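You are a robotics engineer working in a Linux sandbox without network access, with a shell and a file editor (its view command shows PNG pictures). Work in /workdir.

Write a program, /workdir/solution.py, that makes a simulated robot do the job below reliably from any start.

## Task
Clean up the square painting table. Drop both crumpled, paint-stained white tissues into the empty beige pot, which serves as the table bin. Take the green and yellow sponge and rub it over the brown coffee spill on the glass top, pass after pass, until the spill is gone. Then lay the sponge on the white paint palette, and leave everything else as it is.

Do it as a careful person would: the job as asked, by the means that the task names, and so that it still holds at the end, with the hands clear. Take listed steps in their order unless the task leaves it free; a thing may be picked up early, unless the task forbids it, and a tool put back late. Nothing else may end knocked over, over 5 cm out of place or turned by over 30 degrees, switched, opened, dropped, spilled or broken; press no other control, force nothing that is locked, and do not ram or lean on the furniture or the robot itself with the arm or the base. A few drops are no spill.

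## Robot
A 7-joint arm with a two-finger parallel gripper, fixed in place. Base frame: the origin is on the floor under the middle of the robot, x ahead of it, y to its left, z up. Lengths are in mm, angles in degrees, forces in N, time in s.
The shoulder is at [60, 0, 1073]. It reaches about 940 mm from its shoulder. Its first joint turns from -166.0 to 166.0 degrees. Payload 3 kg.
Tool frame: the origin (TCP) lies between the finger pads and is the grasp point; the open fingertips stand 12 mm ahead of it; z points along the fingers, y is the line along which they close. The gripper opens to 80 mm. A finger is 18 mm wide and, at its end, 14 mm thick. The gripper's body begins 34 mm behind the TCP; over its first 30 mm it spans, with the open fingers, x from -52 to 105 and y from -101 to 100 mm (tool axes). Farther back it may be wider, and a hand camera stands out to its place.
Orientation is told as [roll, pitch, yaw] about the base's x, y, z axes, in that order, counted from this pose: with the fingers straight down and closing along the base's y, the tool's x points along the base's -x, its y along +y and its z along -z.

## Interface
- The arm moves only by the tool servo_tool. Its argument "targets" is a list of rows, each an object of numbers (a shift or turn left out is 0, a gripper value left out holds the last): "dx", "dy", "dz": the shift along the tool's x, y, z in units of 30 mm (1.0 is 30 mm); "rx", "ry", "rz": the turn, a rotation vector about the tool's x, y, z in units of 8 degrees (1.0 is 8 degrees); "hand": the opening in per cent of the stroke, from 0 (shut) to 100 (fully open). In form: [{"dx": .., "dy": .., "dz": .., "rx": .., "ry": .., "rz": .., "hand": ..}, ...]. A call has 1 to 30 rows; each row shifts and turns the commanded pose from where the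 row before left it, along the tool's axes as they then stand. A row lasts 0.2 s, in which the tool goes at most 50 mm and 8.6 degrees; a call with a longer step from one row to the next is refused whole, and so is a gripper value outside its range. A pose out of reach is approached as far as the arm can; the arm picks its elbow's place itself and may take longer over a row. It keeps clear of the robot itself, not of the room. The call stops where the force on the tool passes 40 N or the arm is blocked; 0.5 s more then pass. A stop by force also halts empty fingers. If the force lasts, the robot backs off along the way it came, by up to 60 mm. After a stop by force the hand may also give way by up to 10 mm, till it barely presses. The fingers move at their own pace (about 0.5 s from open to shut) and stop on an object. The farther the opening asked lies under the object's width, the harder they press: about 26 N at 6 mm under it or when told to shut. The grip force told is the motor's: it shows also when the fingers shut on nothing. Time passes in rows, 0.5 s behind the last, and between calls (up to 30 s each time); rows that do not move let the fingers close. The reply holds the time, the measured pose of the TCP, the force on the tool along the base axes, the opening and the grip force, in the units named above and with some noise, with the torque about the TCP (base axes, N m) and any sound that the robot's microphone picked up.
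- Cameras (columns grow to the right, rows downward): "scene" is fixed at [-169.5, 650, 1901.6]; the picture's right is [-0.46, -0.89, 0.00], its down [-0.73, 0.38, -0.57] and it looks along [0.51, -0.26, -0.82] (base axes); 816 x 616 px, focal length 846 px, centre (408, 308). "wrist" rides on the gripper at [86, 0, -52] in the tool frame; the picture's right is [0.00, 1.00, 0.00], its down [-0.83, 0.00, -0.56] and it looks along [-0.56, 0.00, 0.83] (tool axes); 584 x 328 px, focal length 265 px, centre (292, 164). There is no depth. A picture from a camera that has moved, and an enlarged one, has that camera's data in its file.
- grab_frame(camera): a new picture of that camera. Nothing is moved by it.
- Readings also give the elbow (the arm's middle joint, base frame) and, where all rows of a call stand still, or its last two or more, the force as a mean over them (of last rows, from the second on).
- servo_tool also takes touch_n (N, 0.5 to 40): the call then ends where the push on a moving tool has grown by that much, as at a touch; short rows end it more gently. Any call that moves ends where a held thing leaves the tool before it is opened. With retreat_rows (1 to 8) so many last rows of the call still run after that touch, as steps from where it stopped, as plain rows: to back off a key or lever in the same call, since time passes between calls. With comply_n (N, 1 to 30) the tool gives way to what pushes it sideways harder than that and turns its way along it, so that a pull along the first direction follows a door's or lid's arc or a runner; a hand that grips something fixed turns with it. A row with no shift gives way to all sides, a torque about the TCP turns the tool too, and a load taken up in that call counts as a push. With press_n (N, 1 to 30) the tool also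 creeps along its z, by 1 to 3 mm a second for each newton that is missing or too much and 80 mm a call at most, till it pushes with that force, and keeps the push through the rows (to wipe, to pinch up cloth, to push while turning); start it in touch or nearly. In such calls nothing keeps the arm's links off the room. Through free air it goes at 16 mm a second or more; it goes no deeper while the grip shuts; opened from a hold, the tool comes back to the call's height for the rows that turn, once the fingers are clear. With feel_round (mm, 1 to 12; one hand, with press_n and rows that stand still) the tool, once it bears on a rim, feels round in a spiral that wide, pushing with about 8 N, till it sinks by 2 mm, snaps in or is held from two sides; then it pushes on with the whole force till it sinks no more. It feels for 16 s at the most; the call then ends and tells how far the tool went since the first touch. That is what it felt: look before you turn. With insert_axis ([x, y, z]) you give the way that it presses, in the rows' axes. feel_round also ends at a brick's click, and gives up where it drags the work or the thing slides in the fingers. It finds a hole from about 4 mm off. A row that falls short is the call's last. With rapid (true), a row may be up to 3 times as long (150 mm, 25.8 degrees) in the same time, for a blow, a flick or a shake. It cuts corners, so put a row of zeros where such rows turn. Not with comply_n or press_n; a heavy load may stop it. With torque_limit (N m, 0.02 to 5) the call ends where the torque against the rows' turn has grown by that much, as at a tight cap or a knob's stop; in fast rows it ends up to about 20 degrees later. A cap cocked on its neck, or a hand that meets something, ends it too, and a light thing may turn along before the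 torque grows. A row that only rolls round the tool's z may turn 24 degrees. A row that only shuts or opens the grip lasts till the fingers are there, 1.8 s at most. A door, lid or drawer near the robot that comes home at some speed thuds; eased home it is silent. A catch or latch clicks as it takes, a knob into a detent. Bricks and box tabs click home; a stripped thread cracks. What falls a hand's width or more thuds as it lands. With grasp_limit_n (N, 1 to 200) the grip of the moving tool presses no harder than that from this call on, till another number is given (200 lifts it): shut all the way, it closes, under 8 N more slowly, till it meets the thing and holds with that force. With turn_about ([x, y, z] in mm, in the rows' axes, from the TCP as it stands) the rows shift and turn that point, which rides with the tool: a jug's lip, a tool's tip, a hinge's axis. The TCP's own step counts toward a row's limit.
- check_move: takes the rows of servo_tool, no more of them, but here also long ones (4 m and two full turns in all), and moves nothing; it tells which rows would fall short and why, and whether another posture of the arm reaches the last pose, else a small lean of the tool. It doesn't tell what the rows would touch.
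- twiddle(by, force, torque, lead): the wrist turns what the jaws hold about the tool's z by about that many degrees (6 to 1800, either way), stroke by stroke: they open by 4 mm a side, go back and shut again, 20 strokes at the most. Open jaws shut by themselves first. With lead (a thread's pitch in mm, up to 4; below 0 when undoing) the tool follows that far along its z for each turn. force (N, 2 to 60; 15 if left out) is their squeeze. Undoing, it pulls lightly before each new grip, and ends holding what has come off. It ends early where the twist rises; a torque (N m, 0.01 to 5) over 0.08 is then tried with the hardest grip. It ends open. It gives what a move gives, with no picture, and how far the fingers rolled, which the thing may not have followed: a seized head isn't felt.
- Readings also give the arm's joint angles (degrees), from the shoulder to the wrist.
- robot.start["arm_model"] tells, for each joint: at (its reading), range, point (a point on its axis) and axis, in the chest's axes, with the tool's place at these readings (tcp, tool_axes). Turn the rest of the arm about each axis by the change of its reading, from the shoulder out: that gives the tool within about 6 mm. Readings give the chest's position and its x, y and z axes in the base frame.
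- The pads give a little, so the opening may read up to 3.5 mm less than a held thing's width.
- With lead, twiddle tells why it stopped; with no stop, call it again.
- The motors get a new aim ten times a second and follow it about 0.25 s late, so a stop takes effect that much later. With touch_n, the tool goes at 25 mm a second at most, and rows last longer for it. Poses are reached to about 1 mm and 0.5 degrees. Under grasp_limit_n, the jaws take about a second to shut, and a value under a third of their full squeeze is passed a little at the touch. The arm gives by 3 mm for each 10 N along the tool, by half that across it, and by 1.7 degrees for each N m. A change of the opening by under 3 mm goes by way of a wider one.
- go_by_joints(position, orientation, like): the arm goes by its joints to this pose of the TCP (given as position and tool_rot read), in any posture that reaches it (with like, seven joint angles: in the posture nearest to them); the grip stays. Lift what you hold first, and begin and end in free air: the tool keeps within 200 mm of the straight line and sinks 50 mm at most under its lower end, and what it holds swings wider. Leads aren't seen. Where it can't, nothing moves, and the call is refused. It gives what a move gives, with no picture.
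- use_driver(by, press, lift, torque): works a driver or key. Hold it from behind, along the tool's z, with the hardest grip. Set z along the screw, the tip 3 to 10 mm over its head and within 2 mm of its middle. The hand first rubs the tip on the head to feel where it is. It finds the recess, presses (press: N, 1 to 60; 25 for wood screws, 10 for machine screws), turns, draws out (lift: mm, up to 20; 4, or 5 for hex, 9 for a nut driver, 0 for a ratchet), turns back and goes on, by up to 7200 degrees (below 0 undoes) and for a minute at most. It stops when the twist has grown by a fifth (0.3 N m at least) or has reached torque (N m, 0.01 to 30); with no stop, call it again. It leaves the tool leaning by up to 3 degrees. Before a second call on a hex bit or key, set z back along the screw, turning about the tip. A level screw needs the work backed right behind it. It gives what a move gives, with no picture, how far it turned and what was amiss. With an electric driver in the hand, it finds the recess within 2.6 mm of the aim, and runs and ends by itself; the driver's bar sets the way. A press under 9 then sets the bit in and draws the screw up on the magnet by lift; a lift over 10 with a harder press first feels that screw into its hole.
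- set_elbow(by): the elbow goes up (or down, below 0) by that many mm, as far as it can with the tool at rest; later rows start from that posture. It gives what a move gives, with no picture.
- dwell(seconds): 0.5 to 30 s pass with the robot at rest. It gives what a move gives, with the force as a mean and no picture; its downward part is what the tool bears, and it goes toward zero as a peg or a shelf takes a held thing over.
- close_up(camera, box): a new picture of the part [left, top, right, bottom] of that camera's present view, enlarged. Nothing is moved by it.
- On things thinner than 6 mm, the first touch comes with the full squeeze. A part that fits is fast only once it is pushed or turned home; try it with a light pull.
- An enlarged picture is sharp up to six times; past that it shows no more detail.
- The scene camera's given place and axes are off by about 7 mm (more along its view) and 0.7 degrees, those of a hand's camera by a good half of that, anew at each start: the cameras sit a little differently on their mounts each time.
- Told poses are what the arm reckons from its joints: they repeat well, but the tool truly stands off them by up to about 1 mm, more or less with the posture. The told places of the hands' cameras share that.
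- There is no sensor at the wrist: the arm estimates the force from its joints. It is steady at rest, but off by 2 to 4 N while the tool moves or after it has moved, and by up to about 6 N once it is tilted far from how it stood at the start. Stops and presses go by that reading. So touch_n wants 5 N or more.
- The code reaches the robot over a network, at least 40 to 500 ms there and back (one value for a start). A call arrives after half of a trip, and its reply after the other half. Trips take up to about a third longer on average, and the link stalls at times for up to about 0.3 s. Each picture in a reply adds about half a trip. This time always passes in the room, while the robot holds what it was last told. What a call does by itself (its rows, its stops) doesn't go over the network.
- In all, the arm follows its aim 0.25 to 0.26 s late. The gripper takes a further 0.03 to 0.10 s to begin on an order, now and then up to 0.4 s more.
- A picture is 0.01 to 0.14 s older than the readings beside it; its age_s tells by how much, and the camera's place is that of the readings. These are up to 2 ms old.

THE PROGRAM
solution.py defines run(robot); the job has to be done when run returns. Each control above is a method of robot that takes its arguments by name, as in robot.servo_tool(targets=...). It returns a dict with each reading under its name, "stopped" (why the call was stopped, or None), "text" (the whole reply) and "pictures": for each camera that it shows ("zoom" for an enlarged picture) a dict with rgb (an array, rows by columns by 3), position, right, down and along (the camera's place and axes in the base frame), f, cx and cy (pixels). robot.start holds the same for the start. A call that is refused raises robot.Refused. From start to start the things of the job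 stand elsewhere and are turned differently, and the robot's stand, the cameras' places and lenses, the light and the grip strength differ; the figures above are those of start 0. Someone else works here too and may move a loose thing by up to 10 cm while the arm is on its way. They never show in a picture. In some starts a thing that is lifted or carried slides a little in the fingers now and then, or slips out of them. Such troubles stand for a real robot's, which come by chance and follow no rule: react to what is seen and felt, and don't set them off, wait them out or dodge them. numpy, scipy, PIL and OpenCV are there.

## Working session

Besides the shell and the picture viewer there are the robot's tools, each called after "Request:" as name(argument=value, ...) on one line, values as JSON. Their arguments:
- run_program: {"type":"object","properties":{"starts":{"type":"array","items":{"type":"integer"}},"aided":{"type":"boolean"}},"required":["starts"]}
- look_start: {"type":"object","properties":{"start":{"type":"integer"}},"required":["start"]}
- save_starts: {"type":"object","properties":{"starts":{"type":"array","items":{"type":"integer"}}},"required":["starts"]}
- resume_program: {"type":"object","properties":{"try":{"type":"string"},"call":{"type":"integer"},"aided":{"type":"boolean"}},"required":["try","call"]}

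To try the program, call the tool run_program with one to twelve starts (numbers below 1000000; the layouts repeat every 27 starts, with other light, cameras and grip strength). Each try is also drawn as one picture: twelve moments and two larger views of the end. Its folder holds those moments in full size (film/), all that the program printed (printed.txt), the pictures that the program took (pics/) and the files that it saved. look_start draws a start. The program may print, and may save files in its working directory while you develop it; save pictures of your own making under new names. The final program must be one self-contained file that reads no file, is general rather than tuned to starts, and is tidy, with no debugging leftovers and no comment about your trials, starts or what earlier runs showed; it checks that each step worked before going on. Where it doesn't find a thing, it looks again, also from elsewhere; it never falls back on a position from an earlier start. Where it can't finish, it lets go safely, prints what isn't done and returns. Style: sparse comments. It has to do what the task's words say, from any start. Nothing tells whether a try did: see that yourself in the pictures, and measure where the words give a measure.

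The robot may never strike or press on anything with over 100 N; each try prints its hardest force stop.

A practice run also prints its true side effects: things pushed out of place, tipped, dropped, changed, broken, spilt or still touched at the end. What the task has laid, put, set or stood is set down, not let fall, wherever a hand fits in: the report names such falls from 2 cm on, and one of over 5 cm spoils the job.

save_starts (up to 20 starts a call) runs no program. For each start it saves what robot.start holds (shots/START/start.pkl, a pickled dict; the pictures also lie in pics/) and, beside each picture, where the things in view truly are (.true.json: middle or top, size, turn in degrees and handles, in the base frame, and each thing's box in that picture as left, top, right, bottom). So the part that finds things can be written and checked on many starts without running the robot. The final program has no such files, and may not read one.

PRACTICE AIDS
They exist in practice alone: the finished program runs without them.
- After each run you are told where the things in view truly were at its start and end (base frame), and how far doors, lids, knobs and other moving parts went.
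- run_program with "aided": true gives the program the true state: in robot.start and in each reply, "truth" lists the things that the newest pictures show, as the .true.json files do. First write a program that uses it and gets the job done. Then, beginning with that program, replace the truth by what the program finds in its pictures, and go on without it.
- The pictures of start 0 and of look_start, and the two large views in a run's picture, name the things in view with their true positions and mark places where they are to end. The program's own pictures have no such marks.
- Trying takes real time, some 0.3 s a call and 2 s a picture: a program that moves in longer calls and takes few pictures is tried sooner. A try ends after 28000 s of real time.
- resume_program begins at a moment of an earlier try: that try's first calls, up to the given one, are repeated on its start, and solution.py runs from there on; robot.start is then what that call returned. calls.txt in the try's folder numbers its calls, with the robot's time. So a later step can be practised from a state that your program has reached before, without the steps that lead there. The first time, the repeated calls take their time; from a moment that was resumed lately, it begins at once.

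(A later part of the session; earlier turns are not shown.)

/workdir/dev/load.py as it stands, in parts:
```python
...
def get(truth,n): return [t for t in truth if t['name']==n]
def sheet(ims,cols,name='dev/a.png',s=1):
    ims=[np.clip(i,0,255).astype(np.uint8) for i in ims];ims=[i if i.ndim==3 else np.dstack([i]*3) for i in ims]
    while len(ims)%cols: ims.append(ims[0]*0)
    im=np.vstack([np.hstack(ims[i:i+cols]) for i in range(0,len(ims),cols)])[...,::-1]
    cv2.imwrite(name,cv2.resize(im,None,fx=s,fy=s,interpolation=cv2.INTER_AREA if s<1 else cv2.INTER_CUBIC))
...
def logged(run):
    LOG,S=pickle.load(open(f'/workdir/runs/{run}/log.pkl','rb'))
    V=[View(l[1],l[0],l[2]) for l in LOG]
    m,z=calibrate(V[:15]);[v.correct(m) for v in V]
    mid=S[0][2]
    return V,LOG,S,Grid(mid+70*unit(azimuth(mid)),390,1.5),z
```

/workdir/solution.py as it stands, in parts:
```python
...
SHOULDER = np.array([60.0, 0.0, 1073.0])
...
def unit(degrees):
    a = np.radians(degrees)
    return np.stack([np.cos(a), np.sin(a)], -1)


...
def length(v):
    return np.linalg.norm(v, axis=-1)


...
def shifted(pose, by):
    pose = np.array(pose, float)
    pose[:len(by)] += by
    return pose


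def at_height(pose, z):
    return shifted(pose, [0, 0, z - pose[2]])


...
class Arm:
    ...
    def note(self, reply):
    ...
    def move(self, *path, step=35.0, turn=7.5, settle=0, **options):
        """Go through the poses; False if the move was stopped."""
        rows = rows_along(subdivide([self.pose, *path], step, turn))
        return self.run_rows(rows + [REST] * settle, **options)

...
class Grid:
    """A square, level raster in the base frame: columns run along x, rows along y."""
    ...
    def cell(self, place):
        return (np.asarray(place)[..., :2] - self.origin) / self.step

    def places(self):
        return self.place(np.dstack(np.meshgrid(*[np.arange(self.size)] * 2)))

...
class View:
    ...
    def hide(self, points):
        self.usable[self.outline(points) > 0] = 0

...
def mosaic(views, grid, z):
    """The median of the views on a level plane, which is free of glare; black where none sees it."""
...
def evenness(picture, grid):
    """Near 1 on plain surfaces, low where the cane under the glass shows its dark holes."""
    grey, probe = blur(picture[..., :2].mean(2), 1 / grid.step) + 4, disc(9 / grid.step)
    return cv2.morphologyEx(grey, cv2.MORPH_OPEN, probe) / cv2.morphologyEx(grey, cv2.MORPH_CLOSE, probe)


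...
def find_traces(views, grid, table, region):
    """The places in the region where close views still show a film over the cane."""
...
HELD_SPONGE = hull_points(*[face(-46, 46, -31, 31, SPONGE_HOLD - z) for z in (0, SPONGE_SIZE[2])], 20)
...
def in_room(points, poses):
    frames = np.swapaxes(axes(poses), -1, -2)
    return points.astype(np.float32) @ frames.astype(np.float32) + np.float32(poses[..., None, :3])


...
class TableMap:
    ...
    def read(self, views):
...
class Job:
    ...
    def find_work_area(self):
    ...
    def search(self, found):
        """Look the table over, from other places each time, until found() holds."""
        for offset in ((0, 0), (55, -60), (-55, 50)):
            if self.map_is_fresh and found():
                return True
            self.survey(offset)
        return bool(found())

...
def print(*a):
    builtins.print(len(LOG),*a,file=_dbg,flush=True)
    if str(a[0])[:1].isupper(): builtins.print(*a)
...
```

Request:
run_program(starts=[41,43,42,46,56,61])

```text
start 41: the program ran to its end; ended at 1185 s after 851 calls; force stops 0; side effects: none; picture: runs/010_start41/film.png
truly, at the start (base frame, mm): crumpled tissue middle [710.0, 512.0, 762.0]; brush pot middle [740.0, 425.0, 800.0], turned -90.0 degrees; crumpled tissue middle [583.0, 411.0, 763.0]; sponge middle [452.0, 305.0, 766.0]; used palette middle [475.0, 517.0, 754.0], turned -90.0 degrees; magenta pencil middle [333.0, 440.0, 780.0], turned 97.0 degrees; lentil doughnut middle [334.0, 391.0, 766.0]; chutney cup middle [286.0, 369.0, 771.0], turned -90.0 degrees; right tape on the unfinished painting middle [286.0, 464.0, 750.0], turned 0.0 degrees; steel bowl middle [317.0, 365.0, 766.0], turned -90.0 degrees; lentil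 doughnut middle [336.0, 340.0, 767.0]; unfinished bouquet painting middle [290.0, 519.0, 750.0], turned -90.0 degrees; top tape on the unfinished painting middle [373.0, 521.0, 751.0], turned -90.0 degrees; left tape on the unfinished painting middle [297.0, 575.0, 750.0], turned 0.0 degrees; bottom tape on the unfinished painting middle [207.0, 525.0, 751.0], turned -90.0 degrees; cream paper scrap middle [231.0, 345.0, 750.0], turned -81.0 degrees
truly, at the end (base frame, mm): crumpled tissue middle [774.0, 589.0, 762.0]; brush pot middle [739.0, 427.0, 800.0], turned -84.0 degrees; crumpled tissue middle [745.0, 419.0, 767.0]; used palette middle [475.0, 517.0, 754.0], turned -90.0 degrees; pink test scrap middle [870.0, 435.0, 750.0], turned -89.0 degrees; striped paper straw middle [655.0, 605.0, 852.0], turned -90.0 degrees; left tape on the yellow painting middle [845.0, 362.0, 750.0], turned 0.0 degrees; round glass middle [973.0, 542.0, 802.0], turned -90.0 degrees; size two fine brush middle [817.0, 577.0, 752.0], turned 138.0 degrees; size zero fine brush middle [819.0, 584.0, 752.0], turned 138.0 degrees; size eight round brush middle [870.0, 580.0, 754.0], turned 133.0 degrees; ribbed glass middle [620.0, 472.0, 821.0], turned -90.0 degrees; size six round brush middle [895.0, 323.0, 754.0], turned -87.0 degrees; left tape on the garden painting middle [703.0, 362.0, 750.0], turned 0.0 degrees; yellow painting middle [842.0, 308.0, 750.0], turned -90.0 degrees; flared glass middle [640.0, 603.0, 824.0], turned -90.0 degrees
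   67. -102.] None
TRAVEL [ 407.  346. 1033.   13.    9.  213.] [333.6 183.6 -34.6 -11.5  21.4 -81.2] [  28.   71.   22.   25.    4.   68. -101.] None
TRAVEL [ 493.  249. 1037.   10.    7.  213.] [245.5 279.4 -19.4  -8.6  23.4 -81.2] [  26.   67.   25.   30.    1.   67. -100.] None
TRAVEL [763. 579. 849.  -7.  36. 114.] [-17.1 -55.8 155.2  10.2  -8.3  26.3] [  31.   69.   10.   26.   14.   68. -111.] None
TRAVEL [ 322.  442. 1029.   16.   10.  213.] [421.6  83.8 -32.7 -14.2  19.4 -78.7] [  28.   68.   17.   30.    9.   66. -105.] None
TRAVEL [ 407.  346. 1033.   13.    9.  213.] [334.6 179.5 -19.6 -11.2  21.4 -78.7] [  27.   67.   19.   29.    7.   67. -104.] None
TRAVEL [ 493.  249. 1037.   10.    7.  213.] [247.1 274.9 -13.3  -8.3  22.7 -78.6] [  27.   67.   20.   28.    6.   68. -104.] None
TRAVEL [763. 579. 848.  -7.  37. 111.] [-16.8 -56.2 157.1  10.3  -8.2  27.1] [  30.   69.   12.   26.   12.   67. -108.] None
TRAVEL [ 322.  442. 1029.   16.   10.  213.] [421.2  85.5 -47.  -14.8  19.6 -81.1] [  27.   72.   23.   26.    4.   66. -102.] None
TRAVEL [ 407.  346. 1033.   13.    9.  213.] [334.3 181.  -34.2 -11.8  21.6 -81.1] [  26.   69.   24.   30.    3.   66. -102.] None
TRAVEL [ 493.  249. 1037.   10.    7.  213.] [247.2 277.  -19.2  -8.8  23.6 -81.2] [  26.   67.   24.   29.    3.   67. -101.] None
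TRAVEL [762. 581. 850.  -8.  37. 116.] [-16.1 -57.1 155.   10.7  -8.3  25.9] [  29.   71.   16.   23.    7.   68. -111.] None
TRAVEL [ 322.  442. 1029.   16.   10.  213.] [420.3  85.  -33.6 -14.6  19.5 -77.3] [  27.   71.   22.   26.    4.   67. -106.] None
TRAVEL [ 407.  346. 1033.   13.    9.  213.] [332.1 180.9 -19.6 -11.5  21.  -77.2] [  27.   68.   22.   27.    4.   68. -105.] None
TRAVEL [ 493.  249. 1037.   10.    7.  213.] [245.2 275.9 -12.3  -8.7  22.8 -77.2] [  27.   68.   22.   27.    4.   69. -105.] None
TRAVEL [764. 579. 849.  -7.  37. 109.] [-16.9 -56.  155.3  10.2  -7.9  27.7] [  29.   70.   16.   24.    8.   68. -107.] None
Not done: binning the tissues, wiping up the spill, laying the sponge on the palette (a tissue could not be brought to the pot).
TRAVEL [ 322.  442. 1029.   16.   10.  213.] [421.6  84.7 -45.8 -14.6  19.6 -81.9] [  28.   73.   23.   23.    3.   68. -101.] None
TRAVEL [ 407.  346. 1033.   13.    9.  213.] [335.1 181.2 -37.9 -11.7  21.5 -81.9] [  26.   69.   24.   29.    3.   66. -101.] None
TRAVEL [ 493.  249. 1037.   10.    7.  213.] [248.  276.8 -21.   -8.7  23.6 -81.9] [  27.   69.   24.   26.    2.   68. -100.] None

start 43: the program ran to its end; ended at 897 s after 460 calls; force stops 0; side effects: none; picture: runs/010_start43/film.png
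truly, at the start (base frame, mm): crumpled tissue middle [692.0, 428.0, 762.0]; brush pot middle [773.0, 421.0, 800.0], turned 93.0 degrees; crumpled tissue middle [583.0, 411.0, 763.0]; sponge middle [435.0, 300.0, 766.0]; used palette middle [475.0, 517.0, 754.0], turned -90.0 degrees; magenta pencil middle [333.0, 440.0, 780.0], turned 97.0 degrees; lentil doughnut middle [334.0, 391.0, 766.0]; chutney cup middle [287.0, 369.0, 771.0], turned -90.0 degrees; lentil doughnut middle [336.0, 340.0, 767.0]; steel bowl middle [317.0, 365.0, 766.0], turned -90.0 degrees; right tape on the unfinished painting middle [286.0, 464.0, 750.0], turned 0.0 degrees; unfinished bouquet painting middle [291.0, 519.0, 750.0], turned -90.0 degrees; top tape on the unfinished painting middle [373.0, 521.0, 751.0], turned -90.0 degrees; cream paper scrap middle [231.0, 345.0, 750.0], turned -81.0 degrees; bottom tape on the unfinished painting middle [208.0, 525.0, 751.0], turned -90.0 degrees; left tape on the unfinished painting middle [297.0, 575.0, 750.0], turned 0.0 degrees
truly, at the end (base frame, mm): crumpled tissue middle [755.0, 421.0, 770.0]; brush pot middle [774.0, 420.0, 800.0], turned 92.0 degrees; crumpled tissue middle [781.0, 438.0, 767.0]; sponge middle [476.0, 526.0, 775.0]; used palette middle [475.0, 517.0, 754.0], turned -90.0 degrees; pink test scrap middle [870.0, 434.0, 750.0], turned -89.0 degrees; striped paper straw middle [655.0, 605.0, 852.0], turned -90.0 degrees; left tape on the yellow painting middle [845.0, 362.0, 750.0], turned 0.0 degrees; round glass middle [973.0, 542.0, 802.0], turned -90.0 degrees; size two fine brush middle [818.0, 577.0, 752.0], turned 138.0 degrees; size zero fine brush middle [819.0, 584.0, 752.0], turned 138.0 degrees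; size eight round brush middle [870.0, 580.0, 754.0], turned 133.0 degrees; ribbed glass middle [620.0, 472.0, 821.0], turned -90.0 degrees; size six round brush middle [895.0, 323.0, 754.0], turned -87.0 degrees; yellow painting middle [842.0, 308.0, 750.0], turned -90.0 degrees; left tape on the garden painting middle [703.0, 362.0, 750.0], turned 0.0 degrees
TRACES 346 [515.4 361.8]
TRACES 292 [488.1 370.4]
TRACES 81 [500.4 382.4]
TRACES 92 [495.3 382.9]
Not certain: a faint mark, perhaps a reflection, stays where the spill was.

start 42: the program ran to its end; ended at 724 s after 323 calls; force stops 0; side effects: crayon magenta was pushed out of place; picture: runs/010_start42/film.png
truly, at the start (base frame, mm): crumpled tissue middle [573.0, 503.0, 762.0]; brush pot middle [800.0, 468.0, 800.0], turned -5.0 degrees; crumpled tissue middle [583.0, 461.0, 763.0]; sponge middle [435.0, 350.0, 766.0]; used palette middle [475.0, 567.0, 754.0], turned -90.0 degrees; lentil doughnut middle [336.0, 390.0, 767.0]; chutney cup middle [286.0, 419.0, 771.0], turned -90.0 degrees; magenta pencil middle [333.0, 490.0, 780.0], turned 97.0 degrees; lentil doughnut middle [334.0, 441.0, 766.0]; steel bowl middle [317.0, 415.0, 766.0], turned -90.0 degrees; cream paper scrap middle [231.0, 395.0, 750.0], turned -81.0 degrees; right tape on the unfinished painting middle [286.0, 514.0, 750.0], turned 0.0 degrees; unfinished bouquet painting middle [290.0, 569.0, 750.0], turned -90.0 degrees; top tape on the unfinished painting middle [373.0, 571.0, 751.0], turned -90.0 degrees; bottom tape on the unfinished painting middle [207.0, 575.0, 751.0], turned -90.0 degrees
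truly, at the end (base frame, mm): crumpled tissue middle [790.0, 451.0, 774.0]; brush pot middle [800.0, 468.0, 800.0], turned -5.0 degrees; crumpled tissue middle [811.0, 473.0, 767.0]; sponge middle [476.0, 576.0, 775.0]; used palette middle [475.0, 567.0, 754.0], turned -90.0 degrees; striped paper straw middle [655.0, 655.0, 852.0], turned -90.0 degrees; ribbed glass middle [620.0, 522.0, 821.0], turned -90.0 degrees; flared glass middle [640.0, 653.0, 824.0], turned -90.0 degrees; size two fine brush middle [817.0, 627.0, 752.0], turned 138.0 degrees; pink test scrap middle [870.0, 485.0, 750.0], turned -89.0 degrees; size zero fine brush middle [819.0, 634.0, 752.0], turned 138.0 degrees; size eight round brush middle [870.0, 630.0, 754.0], turned 133.0 degrees; left tape on the yellow painting middle [845.0, 412.0, 750.0], turned 0.0 degrees; pencil middle [807.0, 678.0, 753.0], turned 131.0 degrees; round glass middle [973.0, 592.0, 802.0], turned -90.0 degrees; left tape on the garden painting middle [703.0, 412.0, 750.0], turned 0.0 degrees
truly, parts that move: greeting card cover turns from 0 (shut) to 178 (open) degrees: 36 at the start, 36 to 36 on the way, 36 at the end
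TRACES 313 [499.5 414.8]
TRACES 516 [494.4 416.4]
TRACES 447 [480.5 418.9]
Not certain: a faint mark, perhaps a reflection, stays where the spill was.

start 46: the program ran to its end; ended at 437 s after 240 calls; force stops 0; side effects: none; picture: runs/010_start46/film.png
truly, at the start (base frame, mm): crumpled tissue middle [453.0, -573.0, 762.0]; brush pot middle [425.0, -740.0, 800.0], turned 180.0 degrees; crumpled tissue middle [411.0, -583.0, 763.0]; sponge middle [281.0, -439.0, 766.0]; used palette middle [517.0, -475.0, 754.0], turned -180.0 degrees; magenta pencil middle [440.0, -333.0, 780.0], turned 7.0 degrees; chutney cup middle [369.0, -286.0, 771.0], turned 180.0 degrees; bottom tape on the unfinished painting middle [525.0, -207.0, 751.0], turned 180.0 degrees; cream paper scrap middle [345.0, -231.0, 750.0], turned -171.0 degrees; right tape on the unfinished painting middle [464.0, -286.0, 750.0], turned -90.0 degrees; lentil doughnut middle [391.0, -334.0, 766.0]; steel bowl middle [365.0, -317.0, 766.0], turned 180.0 degrees; unfinished bouquet painting middle [519.0, -290.0, 750.0], turned 180.0 degrees; lentil doughnut middle [340.0, -336.0, 767.0]
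truly, at the end (base frame, mm): crumpled tissue middle [433.0, -742.0, 768.0]; brush pot middle [425.0, -740.0, 800.0], turned -180.0 degrees; crumpled tissue middle [406.0, -729.0, 775.0]; sponge middle [526.0, -475.0, 775.0]; used palette middle [517.0, -475.0, 754.0], turned 180.0 degrees; left tape on the yellow painting middle [362.0, -845.0, 750.0], turned -90.0 degrees; pink test scrap middle [435.0, -870.0, 750.0], turned -179.0 degrees; yellow painting middle [308.0, -842.0, 750.0], turned 180.0 degrees; size six round brush middle [323.0, -895.0, 754.0], turned -177.0 degrees; top tape on the garden painting middle [291.0, -778.0, 751.0], turned 179.0 degrees; top tape on the yellow painting middle [307.0, -889.0, 751.0], turned -179.0 degrees; left tape on the garden painting middle [362.0, -703.0, 750.0], turned -90.0 degrees; right tape on the yellow painting middle [254.0, -845.0, 750.0], turned -90.0 degrees; round glass middle [542.0, -973.0, 802.0], turned 180.0 degrees; garden painting middle [307.0, -697.0, 750.0], turned 180.0 degrees; ribbed glass middle [472.0, -620.0, 821.0], turned -180.0 degrees

start 56: the program ran to its end; ended at 757 s after 333 calls; force stops 0; side effects: none; picture: runs/010_start56/film.png
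truly, at the start (base frame, mm): crumpled tissue middle [726.0, -84.0, 762.0]; brush pot middle [854.0, -241.0, 800.0], turned -132.0 degrees; crumpled tissue middle [703.0, -122.0, 763.0]; sponge middle [520.0, -95.0, 766.0]; used palette middle [701.0, 31.0, 754.0], turned -135.0 degrees; bottom tape on the unfinished painting middle [518.0, 224.0, 751.0], turned -135.0 degrees; chutney cup middle [463.0, 58.0, 771.0], turned -135.0 degrees; cream paper scrap middle [407.0, 81.0, 750.0], turned -126.0 degrees; right tape on the unfinished painting middle [530.0, 126.0, 750.0], turned -45.0 degrees; magenta pencil middle [547.0, 76.0, 780.0], turned 52.0 degrees; unfinished bouquet painting middle [573.0, 162.0, 750.0], turned -135.0 degrees; left tape on the unfinished painting middle [617.0, 197.0, 750.0], turned -45.0 degrees; bottom tape on the finished painting middle [620.0, 316.0, 751.0], turned -132.0 degrees; lentil doughnut middle [513.0, 40.0, 766.0]; steel bowl middle [482.0, 34.0, 766.0], turned -135.0 degrees; right tape on the finished painting middle [642.0, 227.0, 750.0], turned -44.0 degrees
truly, at the end (base frame, mm): crumpled tissue middle [853.0, -263.0, 772.0]; brush pot middle [854.0, -241.0, 800.0], turned -132.0 degrees; crumpled tissue middle [862.0, -235.0, 768.0]; sponge middle [707.0, 33.0, 775.0]; used palette middle [701.0, 31.0, 754.0], turned -135.0 degrees; striped paper straw middle [891.0, -35.0, 852.0], turned -135.0 degrees; pink test scrap middle [923.0, -308.0, 750.0], turned -134.0 degrees; round glass middle [1071.0, -305.0, 802.0], turned -135.0 degrees; size two fine brush middle [986.0, -170.0, 752.0], turned 93.0 degrees; left tape on the yellow painting middle [853.0, -341.0, 750.0], turned -45.0 degrees; size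 zero fine brush middle [992.0, -166.0, 752.0], turned 93.0 degrees; size eight round brush middle [1025.0, -205.0, 754.0], turned 88.0 degrees; ribbed glass middle [772.0, -105.0, 821.0], turned -135.0 degrees; flared glass middle [879.0, -26.0, 824.0], turned -135.0 degrees; left tape on the garden painting middle [753.0, -241.0, 750.0], turned -45.0 degrees; pencil middle [1015.0, -127.0, 753.0], turned 86.0 degrees
truly, parts that move: greeting card cover turns from 0 (shut) to 178 (open) degrees: 36 at the start, 36 to 36 on the way, 36 at the end
TRACES 92 [ 630.8 -119.3]
TRACES 132 [ 635.1 -120.1]
TRACES 123 [ 605.9 -109.5]
Not certain: a faint mark, perhaps a reflection, stays where the spill was.

start 61: the program ran to its end; ended at 782 s after 387 calls; force stops 0; side effects: none; picture: runs/010_start61/film.png
truly, at the start (base frame, mm): crumpled tissue middle [573.0, 403.0, 762.0]; brush pot middle [728.0, 406.0, 800.0], turned 93.0 degrees; crumpled tissue middle [583.0, 361.0, 763.0]; sponge middle [445.0, 237.0, 766.0]; used palette middle [475.0, 467.0, 754.0], turned -90.0 degrees; chutney cup middle [286.0, 319.0, 771.0], turned -90.0 degrees; cream paper scrap middle [231.0, 295.0, 750.0], turned -81.0 degrees; magenta pencil middle [333.0, 390.0, 780.0], turned 97.0 degrees; steel bowl middle [317.0, 315.0, 766.0], turned -90.0 degrees; lentil doughnut middle [334.0, 341.0, 766.0]; bottom tape on the unfinished painting middle [207.0, 475.0, 751.0], turned -90.0 degrees; right tape on the unfinished painting middle [286.0, 414.0, 750.0], turned 0.0 degrees; lentil doughnut middle [336.0, 290.0, 767.0]; unfinished bouquet painting middle [290.0, 469.0, 750.0], turned -90.0 degrees; left tape on the unfinished painting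 middle [297.0, 525.0, 750.0], turned 0.0 degrees; top tape on the unfinished painting middle [373.0, 471.0, 751.0], turned -90.0 degrees
truly, at the end (base frame, mm): crumpled tissue middle [738.0, 412.0, 768.0]; brush pot middle [728.0, 406.0, 800.0], turned 93.0 degrees; crumpled tissue middle [724.0, 388.0, 771.0]; sponge middle [475.0, 474.0, 775.0]; used palette middle [475.0, 467.0, 754.0], turned -90.0 degrees; pink test scrap middle [870.0, 385.0, 750.0], turned -89.0 degrees; round glass middle [973.0, 492.0, 802.0], turned -90.0 degrees; left tape on the yellow painting middle [845.0, 312.0, 750.0], turned 0.0 degrees; striped paper straw middle [655.0, 555.0, 852.0], turned -90.0 degrees; size two fine brush middle [817.0, 527.0, 752.0], turned 138.0 degrees; size eight round brush middle [870.0, 530.0, 754.0], turned 133.0 degrees; size zero fine brush middle [819.0, 534.0, 752.0], turned 138.0 degrees; size six round brush middle [895.0, 273.0, 754.0], turned -87.0 degrees; yellow painting middle [842.0, 258.0, 750.0], turned -90.0 degrees; ribbed glass middle [620.0, 422.0, 821.0], turned -90.0 degrees; top tape on the yellow painting middle [889.0, 257.0, 751.0], turned -89.0 degrees
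truly, parts that move: greeting card cover turns from 0 (shut) to 178 (open) degrees: 36 at the start, 36 to 36 on the way, 36 at the end
TRACES 254 [472.5 301.6]
TRACES 359 [482.4 317.6]
TRACES 112 [480.4 313.3]
TRACES 240 [497.2 331.9]
Not certain: a faint mark, perhaps a reflection, stays where the spill was.
```

```bash
cd /workdir; head -42 runs/010_start41/dbg.txt | cut -c1-210; echo; cut -c1-230 runs/010_start42/dbg.txt | head -24; grep -rl crayon runs/*/ shots start0 --include=*.json --include=*.txt | head -3; tail -3 runs/010_start41/calls.txt | cut -c1-300
```

```text
21    cand [581.9 412.8] [120.   24.3  12.7] 0.77 top 22 open 0.88
21    cand [711.2 509.9] [59.5 26.8 10.9] 0.70 top 24 open 0.73
21 survey 53 [(739.0, 427.0, 40), (597.0, 742.0, 54), (639.0, 605.0, 54), (619.0, 473.0, 37)] (array([451.2, 305.6, 766.9]), 21) True True
21 pinch [579.5 409.8 768.5  11.3  27.8  66.9] 14.2 6.4 [-0.7 -1.   6.2]
22   ring [739. 427.] 0.94
23   tissue shown 0.42
23   down [ 0.1  0.7 -0.2  0.1  0.2  0.1] [ 1.  -0.8 -0.8] [ 18.  46.  24. 111.  44.   0. -79.] None
23   lifted 6.7
24   pot again 0.56 [0. 0.]
24   down [-0.5  0.5  0.4 -0.   0.2 -0. ] [ 0.1 -1.2  0.3] [ 38.  62. -12.  54.  11.  62.   6.] None
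25   pot change 0.44
43    cand [710.  508.4] [59.6 24.9 11. ] 0.73 top 24 open 0.84
43    cand [235.5 373.9] [92.7 22.8 12.6] 0.56 top 32 open 0.45
43 survey 177 [(739.0, 427.0, 40), (597.0, 742.0, 54), (619.0, 473.0, 37), (639.0, 604.0, 54)] (array([451. , 305.9, 766.9]), 21) True True
43 pinch [701.1 506.8 772.4   1.7   8.1 156.3] -1.3 66.5 [ 7.7 -3.8  9.3]
43 easier Plan(pose=array([710.4, 505.3, 775.2,   0.2,  13.8, 150. ]), gap=77.1486023051009, room=8.994266510009766, cost=20.383088733118953)
43   parking [ 53.1 -14.2] 38.9 0.7
43   parking [ 21.7 -12.5] 29.8 0.0
43   parking [-21.7 -12.5] 121.5 0.0
43   parking [38.6 10.4] 57.9 0.7
43   parking [12.5 21.7] 118.9 0.1
43 pot [ 21.7 -12.5] Plan(pose=array([729.3, 390.4, 845.1,   0. ,  -0. , 165.4]), gap=26.0, room=47.12664031982422, cost=0.001145468382707854)
44   pot again 0.61 [0. 0.]
44   down [-0.3 -0.1 -0.3 -0.2  0.1 -0.2] [-0.5 -2.4  0. ] [  25.   58.    9.   61.   -8.   61. -132.] None
44   rim 5.1
44   rim 5.1 [ 0.4 -1.  -4.4]
45   down [ 0.   0.  -0.  -0.3  0.1  0.2] [ 0.1 -1.  -4.2] [  24.   63.    9.   53.   -8.   65. -134.] None
63    cand [710.4 509.2] [59.7 25.9 11. ] 0.75 top 24 open 0.85
63    cand [236.4 375.8] [88.6 21.8 12.5] 0.54 top 34 open 0.42
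63 survey 265 [(758.0, 416.0, 40), (597.0, 742.0, 54), (619.0, 472.0, 37), (639.0, 605.0, 54)] (array([451. , 305.8, 766.9]), 21) True True
63 pinch [711.9 507.3 775.4   2.9  11.2 160. ] 5.1 27.9 [-1.8  1.1 12. ]
64   ring [758. 416.] 0.94
65   tissue shown 0.8
65   down [ 0.1 -0.2  0.2  0.1  0.  -0. ] [ 0.4 -1.6 -0.2] [  31.   77.   13.   40.   -6.   54. -124.] None
65   lifted 0.9
65 LOST [719.2 504.5 848.9   2.8  11.1 160.2] 0.9 None
65 TRAVEL [ 322.  442. 1029.   16.   10.  213.] [395.5  61.  -20.6 -12.9   0.8 -53.1] [  32.   65.   13.   28.   -5.   78. -123.] None
66 TRAVEL [ 407.  346. 1033.   13.    9.  213.] [307.7 156.2 -13.1 -10.1   2.7 -53.1] [  32.   64.   13.   27.   -5.   80. -123.] None
67 TRAVEL [ 493.  249. 1037.   10.    7.  213.] [221.  251.8  -8.2  -7.2   4.5 -53.1] [  32.   64.   13.   27.   -5.   80. -123.] None
83    cand [775.1 581.5] [100.7  21.5  12.4] 0.81 top 22 open 0.80
83    cand [314.2 472.5] [79.6 21.6  9.2] 0.53 top 22 open 0.56
83 survey 342 [(758.0, 416.0, 40), (597.0, 742.0, 54), (619.0, 473.0, 37), (639.0, 604.0, 54)] (array([451. , 305.6, 766.9]), 21) True True

21    cand [582.7 460. ] [123.7  23.2  12.9] 0.76 top 22 open 0.73
21    cand [567.6 506. ] [129.7  26.   11.5] 0.70 top 24 open 0.55
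21    cand [240.7 364.9] [-1.6 21.4 11.8] 0.52 top 28 open 0.53
21    cand [538.6 950.1] [90.7 33.8 15.8] 0.75 top 36 open 0.61
21 survey 65 [(799.0, 469.0, 40), (597.0, 791.0, 54), (640.0, 653.0, 54), (620.0, 521.0, 36)] (array([433.8, 350.1, 766.6]), 180) True True
21 pinch [581.8 456.8 767.5  12.9  26.3  63.8] 14.9 5.9 [-0.7  0.6  5.5]
23   tissue shown 0.6
23   down [ 0.1 -0.2 -0.8  0.   0.1  0.3] [-0.3  0.4 -0.2] [ 30.  48.  16. 105.  39.   1. -65.] None
23   lifted 6.1
24   pot again 0.55 [0. 0.]
24   down [ 0.  -0.5  0.7 -0.  -0.3  0. ] [0.1 1.  0. ] [ 36.  66.  -7.  53.  21.  34. -27.] None
25   pot change 0.5
43    cand [568.7 502. ] [138.5  27.7  11.2] 0.70 top 24 open 0.69
43    cand [539.6 941.4] [90.2 26.2 14.7] 0.67 top 36 open 0.58
43    cand [236.8 425. ] [81.8 25.3 10.9] 0.59 top 32 open 0.59
43 survey 200 [(597.0, 791.0, 54), (799.0, 469.0, 40), (620.0, 521.0, 36), (640.0, 653.0, 54)] (array([433.8, 350.1, 766.6]), 180) True True
43 pinch [555.2 496.2 768.1  27.8  -8.  -17.7] 5.4 24.4 [-7.2  9.5  9.9]
45   tissue shown 0.53
45   down [ 0.8 -0.1 -0.4 -0.2  0.1 -0. ] [0.2 0.3 1.3] [ 67.  51. -21.  96. -24.  26.  93.] None
45   lifted 5.0
46   pot again 0.65 [0. 0.]
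46   down [-0.3  0.3 -0.1 -0.  -0.1 -0.1] [-0.7 -0.6  0. ] [ 34.  65.  -1.  53. -10.  37.  23.] None
47   pot change 0.54
65    cand [538.9 940.8] [88.9 25.4 13.9] 0.68 top 36 open 0.58
849 1182.2 s grab_frame
850 1184.4 s servo_tool
851 1184.5 s grab_frame
```

View /workdir/runs/010_start42/film.png

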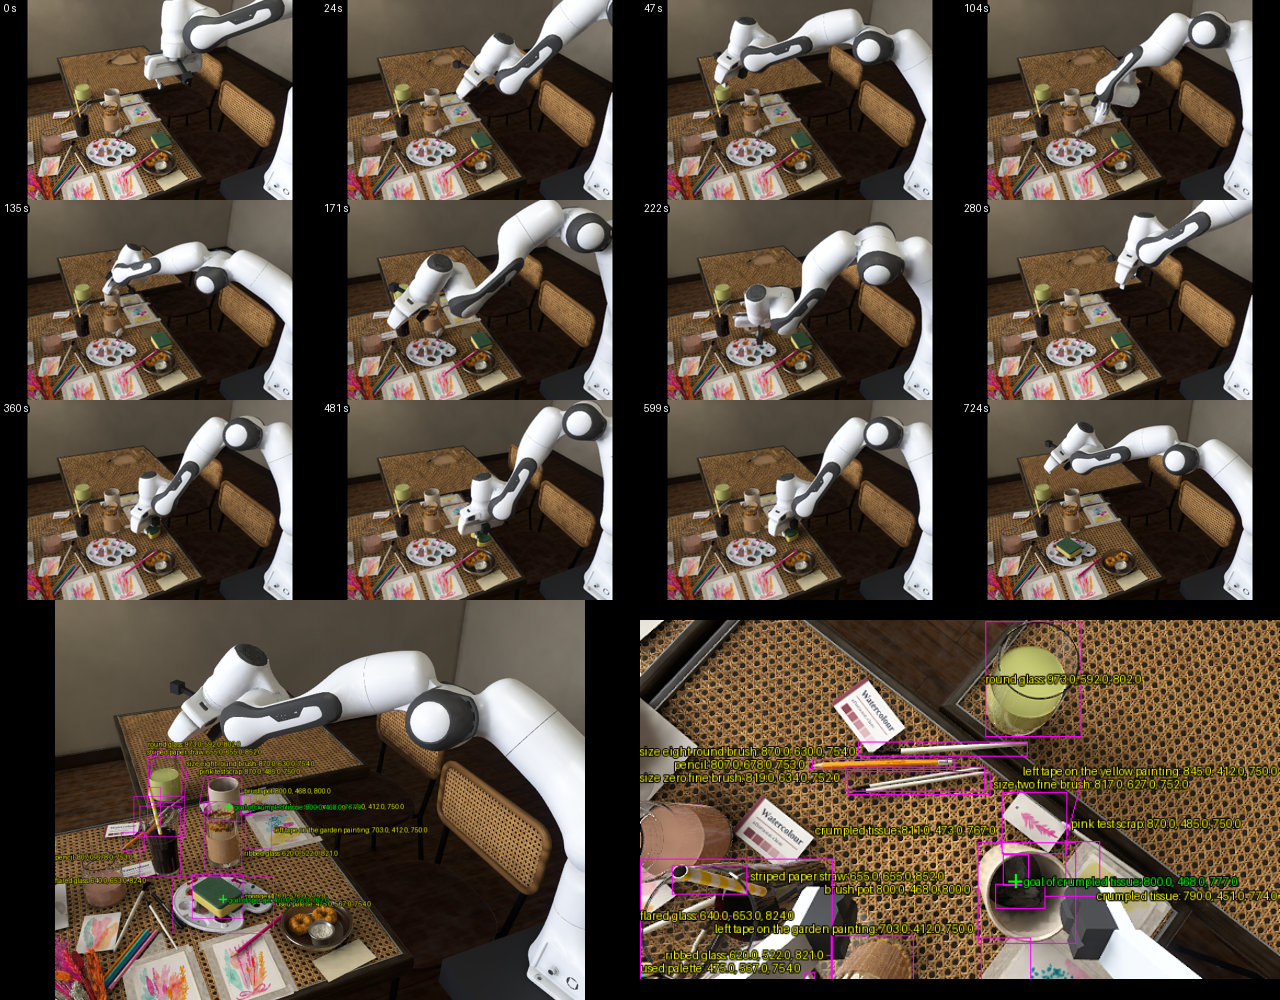

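```bash
cd /workdir && cat > dev/run_c.py <<'E'
def run(robot):
    job=Job(robot);a=job.arm
    job.find_work_area()
    def show(tag):
        r=robot.grab_frame(camera='wrist')
        print(tag,round(r.get('clock',a.reply['clock'])),[(t['name'][7:],t['centre']) for t in r['truth'] if 'crayon' in t['name']])
        return any('crayon mag' in t['name'] for t in r['truth'])
    a.move(at_height(a.pose,1200))
    for az in (70,45,20):
        a.move(np.r_[SHOULDER[:2]+700*unit(az),1200,20*unit(az),az],settle=2)
        if show(az): break
    for i in range(5):
        for _ in range(5): a.note(robot.dwell(seconds=30))
        show(i)
    a.move(shifted(a.pose,[*(400*unit(az)),0]),step=20);print({k:v for k,v in a.reply.items() if k not in('text','truth') and not k.startswith('chest')})
E
cat src/*.py dev/run_c.py > solution.py
cat > dev/t16.py <<'E'
exec(open('dev/load.py').read())
import re
ims=[]
for r in sys.argv[1:]:
    V,L,S,G0,z=logged(r);txt=open(f'runs/{r}/dbg.txt').read()
    c=np.array(re.search(r'wipe \[(.*?)\]',txt)[1].split(),float);n=int(re.search(r'(\d+) TRACES',txt)[1])
    for i in range(n-5,n):
        v=V[i];G=Grid(c,90,1.5);v.hide(in_room(1.1*HELD_SPONGE,L[i][0]))
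        reg=(length(G.places()-c)<85)
        T=find_traces([v],G,z,reg);P=mosaic([v],G,z-2);e=evenness(P,G)
        im=np.dstack([e*255]*3)*P.any(2)[...,None]
        for p in G.cell(T).round().astype(int): im[p[1],p[0],1:]=0
        ims.append(np.hstack([P,im]))
sheet(ims,5,s=1.4)
E
python3 dev/t16.py 010_start42 010_start43 010_start56 010_start61
```

```text
(no output)
```

Request:
run_program(starts=[42], aided=true)

```text
start 42: the program ran to its end; ended at 786 s after 38 calls; force stops 0; side effects: none; picture: runs/011_start42/film.png
truly, at the start (base frame, mm): crumpled tissue middle [573.0, 503.0, 762.0]; brush pot middle [800.0, 468.0, 800.0], turned -5.0 degrees; crumpled tissue middle [583.0, 461.0, 763.0]; sponge middle [435.0, 350.0, 766.0]; used palette middle [475.0, 567.0, 754.0], turned -90.0 degrees; lentil doughnut middle [336.0, 390.0, 767.0]; chutney cup middle [286.0, 419.0, 771.0], turned -90.0 degrees; magenta pencil middle [333.0, 490.0, 780.0], turned 97.0 degrees; lentil doughnut middle [334.0, 441.0, 766.0]; steel bowl middle [317.0, 415.0, 766.0], turned -90.0 degrees; cream paper scrap middle [231.0, 395.0, 750.0], turned -81.0 degrees; right tape on the unfinished painting middle [286.0, 514.0, 750.0], turned 0.0 degrees; unfinished bouquet painting middle [290.0, 569.0, 750.0], turned -90.0 degrees; top tape on the unfinished painting middle [373.0, 571.0, 751.0], turned -90.0 degrees; bottom tape on the unfinished painting middle [207.0, 575.0, 751.0], turned -90.0 degrees
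truly, at the end (base frame, mm): crumpled tissue middle [573.0, 503.0, 762.0]; brush pot middle [800.0, 468.0, 800.0], turned -5.0 degrees; crumpled tissue middle [583.0, 461.0, 763.0]; sponge middle [435.0, 350.0, 766.0]; used palette middle [475.0, 567.0, 754.0], turned -90.0 degrees
70 4 []
45 8 []
20 12 []
0 166 []
1 320 []
2 475 []
3 629 []
4 784 []
{'stopped': None, 'clock': 786.3, 'position': [822.4, 276.2, 1197.8], 'tool_rot': [0.1, -19.8, 19.9], 'contact_force': [1.2, -0.3, -1.6], 'wrist_torque': [0.14, -0.01, 0.14], 'finger_gap': 80.0, 'finger_force': 0.0, 'joint angles': [22.7, 53.6, -10.6, 23.5, 9.4, 83.5, -1.6], 'elbow': [344.8, 101.9, 1194.9], 'out of reach, approached as far as the arm can': 'row 6 (row 6: the arm is stretched; short by 8.0 mm and 0.0 degrees)', "joints allow a turn about the tool's z of": [120.0, -210.0], 'pictures': {}}
```

View /workdir/dev/a.png

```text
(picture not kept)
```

```bash
cd /workdir && tail -32 runs/010_start42/dbg.txt | grep -v cand | cut -c1-150; cat > dev/t17.py <<'E'
exec(open('dev/load.py').read())
V,L,S,G0,z=logged(sys.argv[1])
G=Grid([550,720],560,1.5)
a=mosaic(V[S[0][0]:S[0][1]],G,z+2);b=mosaic(V[S[-1][0]:S[-1][1]],G,z+2)
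sheet([a[::-1],b[::-1]],2)
E
python3 dev/t17.py 010_start42; ls runs/011_start42/pics | head -5; cat runs/011_start42/pics/*true.json 2>/dev/null | grep -o '"name": "[^"]*"' | sort | uniq | tr '\n' ' ' | sed 's/"name": //g'
```

```text
65 survey 323 [(597.0, 791.0, 54), (799.0, 469.0, 40), (620.0, 521.0, 37), (640.0, 653.0, 54)] (array([433.8, 350.1, 766.6]), 180) True True
65 wipe [530.2 366.4] 6121.127517700195 206
65 sponge [433.8 350.1 774.6   0.    0.  180. ] 33.3 0.3
66   sponge shown 1.0
66   down [-0.  -0.7 -0.1  0.2 -0.2  0.1] [-0.1 -1.5 -0.7] [  30.   28.   11.  133.  -16.   20. -125.] None
66   lifted 25.0
66   down [ 0.3  0.8  1.7  0.  -0.1 -0.1] [-0.3 -0.7  4.1] [  24.   40.   16.  110.  -20.   32. -152.] None
66   rubbed [ 1.5 -0.1 -2.3  0.2 -0.2 -0.1] [ 2.5 -1.7  7.1] 25.4 None
71 TRACES 313 [499.5 414.8]
71   down [ 0.4  1.1  1.6  0.4 -0.1 -0.2] [-0.5 -1.5  3.2] [  25.   41.   18.  109.  -22.   33. -149.] None
71   rubbed [ 1.9  0.5 -2.3  0.5 -0.1 -0.2] [ 0.6 -1.4  3.9] 25.3 None
76 TRACES 516 [494.4 416.4]
76   down [-0.   0.5  1.8  0.1 -0.  -0.1] [-0.2 -0.5  4.4] [  24.   28.   16.  132.  -22.   21. -121.] None
94 survey 545 [(799.0, 469.0, 40), (597.0, 791.0, 54), (620.0, 521.0, 37), (640.0, 654.0, 54)] (array([433.8, 351.6, 766.6]), 180) False True
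94 sponge [433.8 351.6 774.6   0.    0.  180. ] 33.3 0.3
95   sponge shown 1.0
95   down [-0.  -0.6  0.2 -0.1  0.1  0.2] [ 1.  -1.2  0.7] [  29.   28.   12.  133.  -16.   20. -125.] None
95   lifted 25.0
95   down [ 0.7  0.3  1.8  0.1  0.  -0.3] [ 1.1 -0.6  4.4] [  26.   41.   17.  109.  -20.   33. -149.] None
95   rubbed [ 2.2 -0.4 -2.2  0.1 -0.5 -0.3] [ 1.2 -3.6  5.5] 25.4 None
100 TRACES 447 [480.5 418.9]
100 Not certain: a faint mark, perhaps a reflection, stays where the spill was.
100 lay [475.1 574.4 783.6   0.    0.  204.1] 13.5 3.7
101   palette 3666 0.74
101   down [-0.   0.1  3.   0.4 -0.2 -0. ] [0.3 0.5 3.6] [  36.   53.   23.   85.  -26.   47. -136.] None
119 survey 724 [(597.0, 791.0, 54), (799.0, 469.0, 40), (620.0, 521.0, 37), (640.0, 653.0, 54)] (array([475.5, 575.9, 775.6]), 25) False True
000_scene.json
000_scene.png
000_wrist.json
000_wrist.png
003_wrist.json
```

View /workdir/dev/a.png

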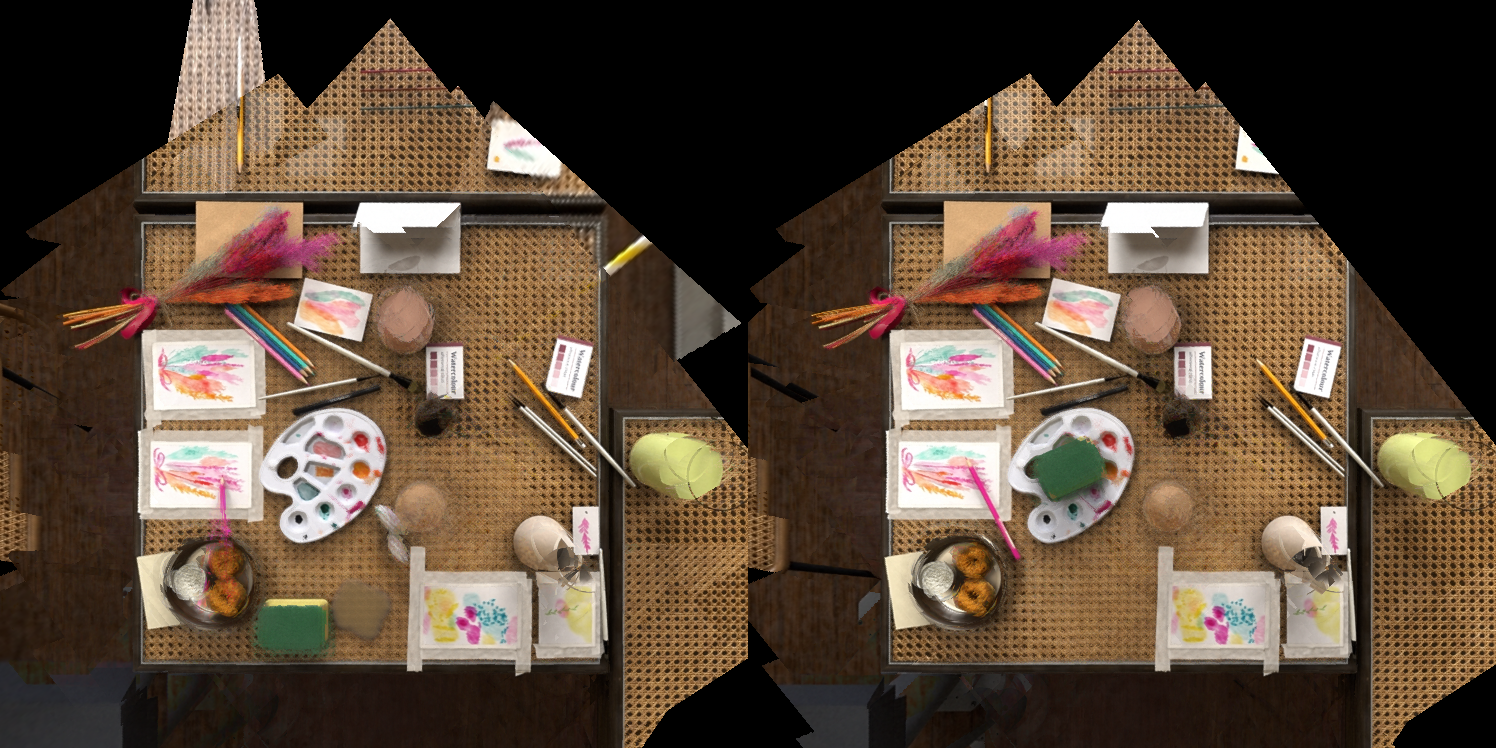

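```bash
cd /workdir && cat > dev/t17.py <<'E'
exec(open('dev/load.py').read())
V,L,S,G0,z=logged(sys.argv[1])
G=Grid([350,480],100,1.5);ims=[]
for i,v in enumerate(V):
    p=mosaic([v],G,z+15)
    if p[66,66].any() and p.any(2).mean()>0.5:
        p=np.ascontiguousarray(p[::-1].astype(np.uint8));cv2.putText(p,str(i),(2,14),0,.5,(0,255,0),2);ims.append(p)
sheet(ims,12);print(S)
E
python3 dev/t17.py 010_start42
```

```text
[(0, 21, array([488.07, 486.52])), (25, 43, array([488.07, 486.52])), (47, 65, array([488.07, 486.52])), (76, 94, array([488.07, 486.52])), (101, 119, array([488.07, 486.52]))]
```

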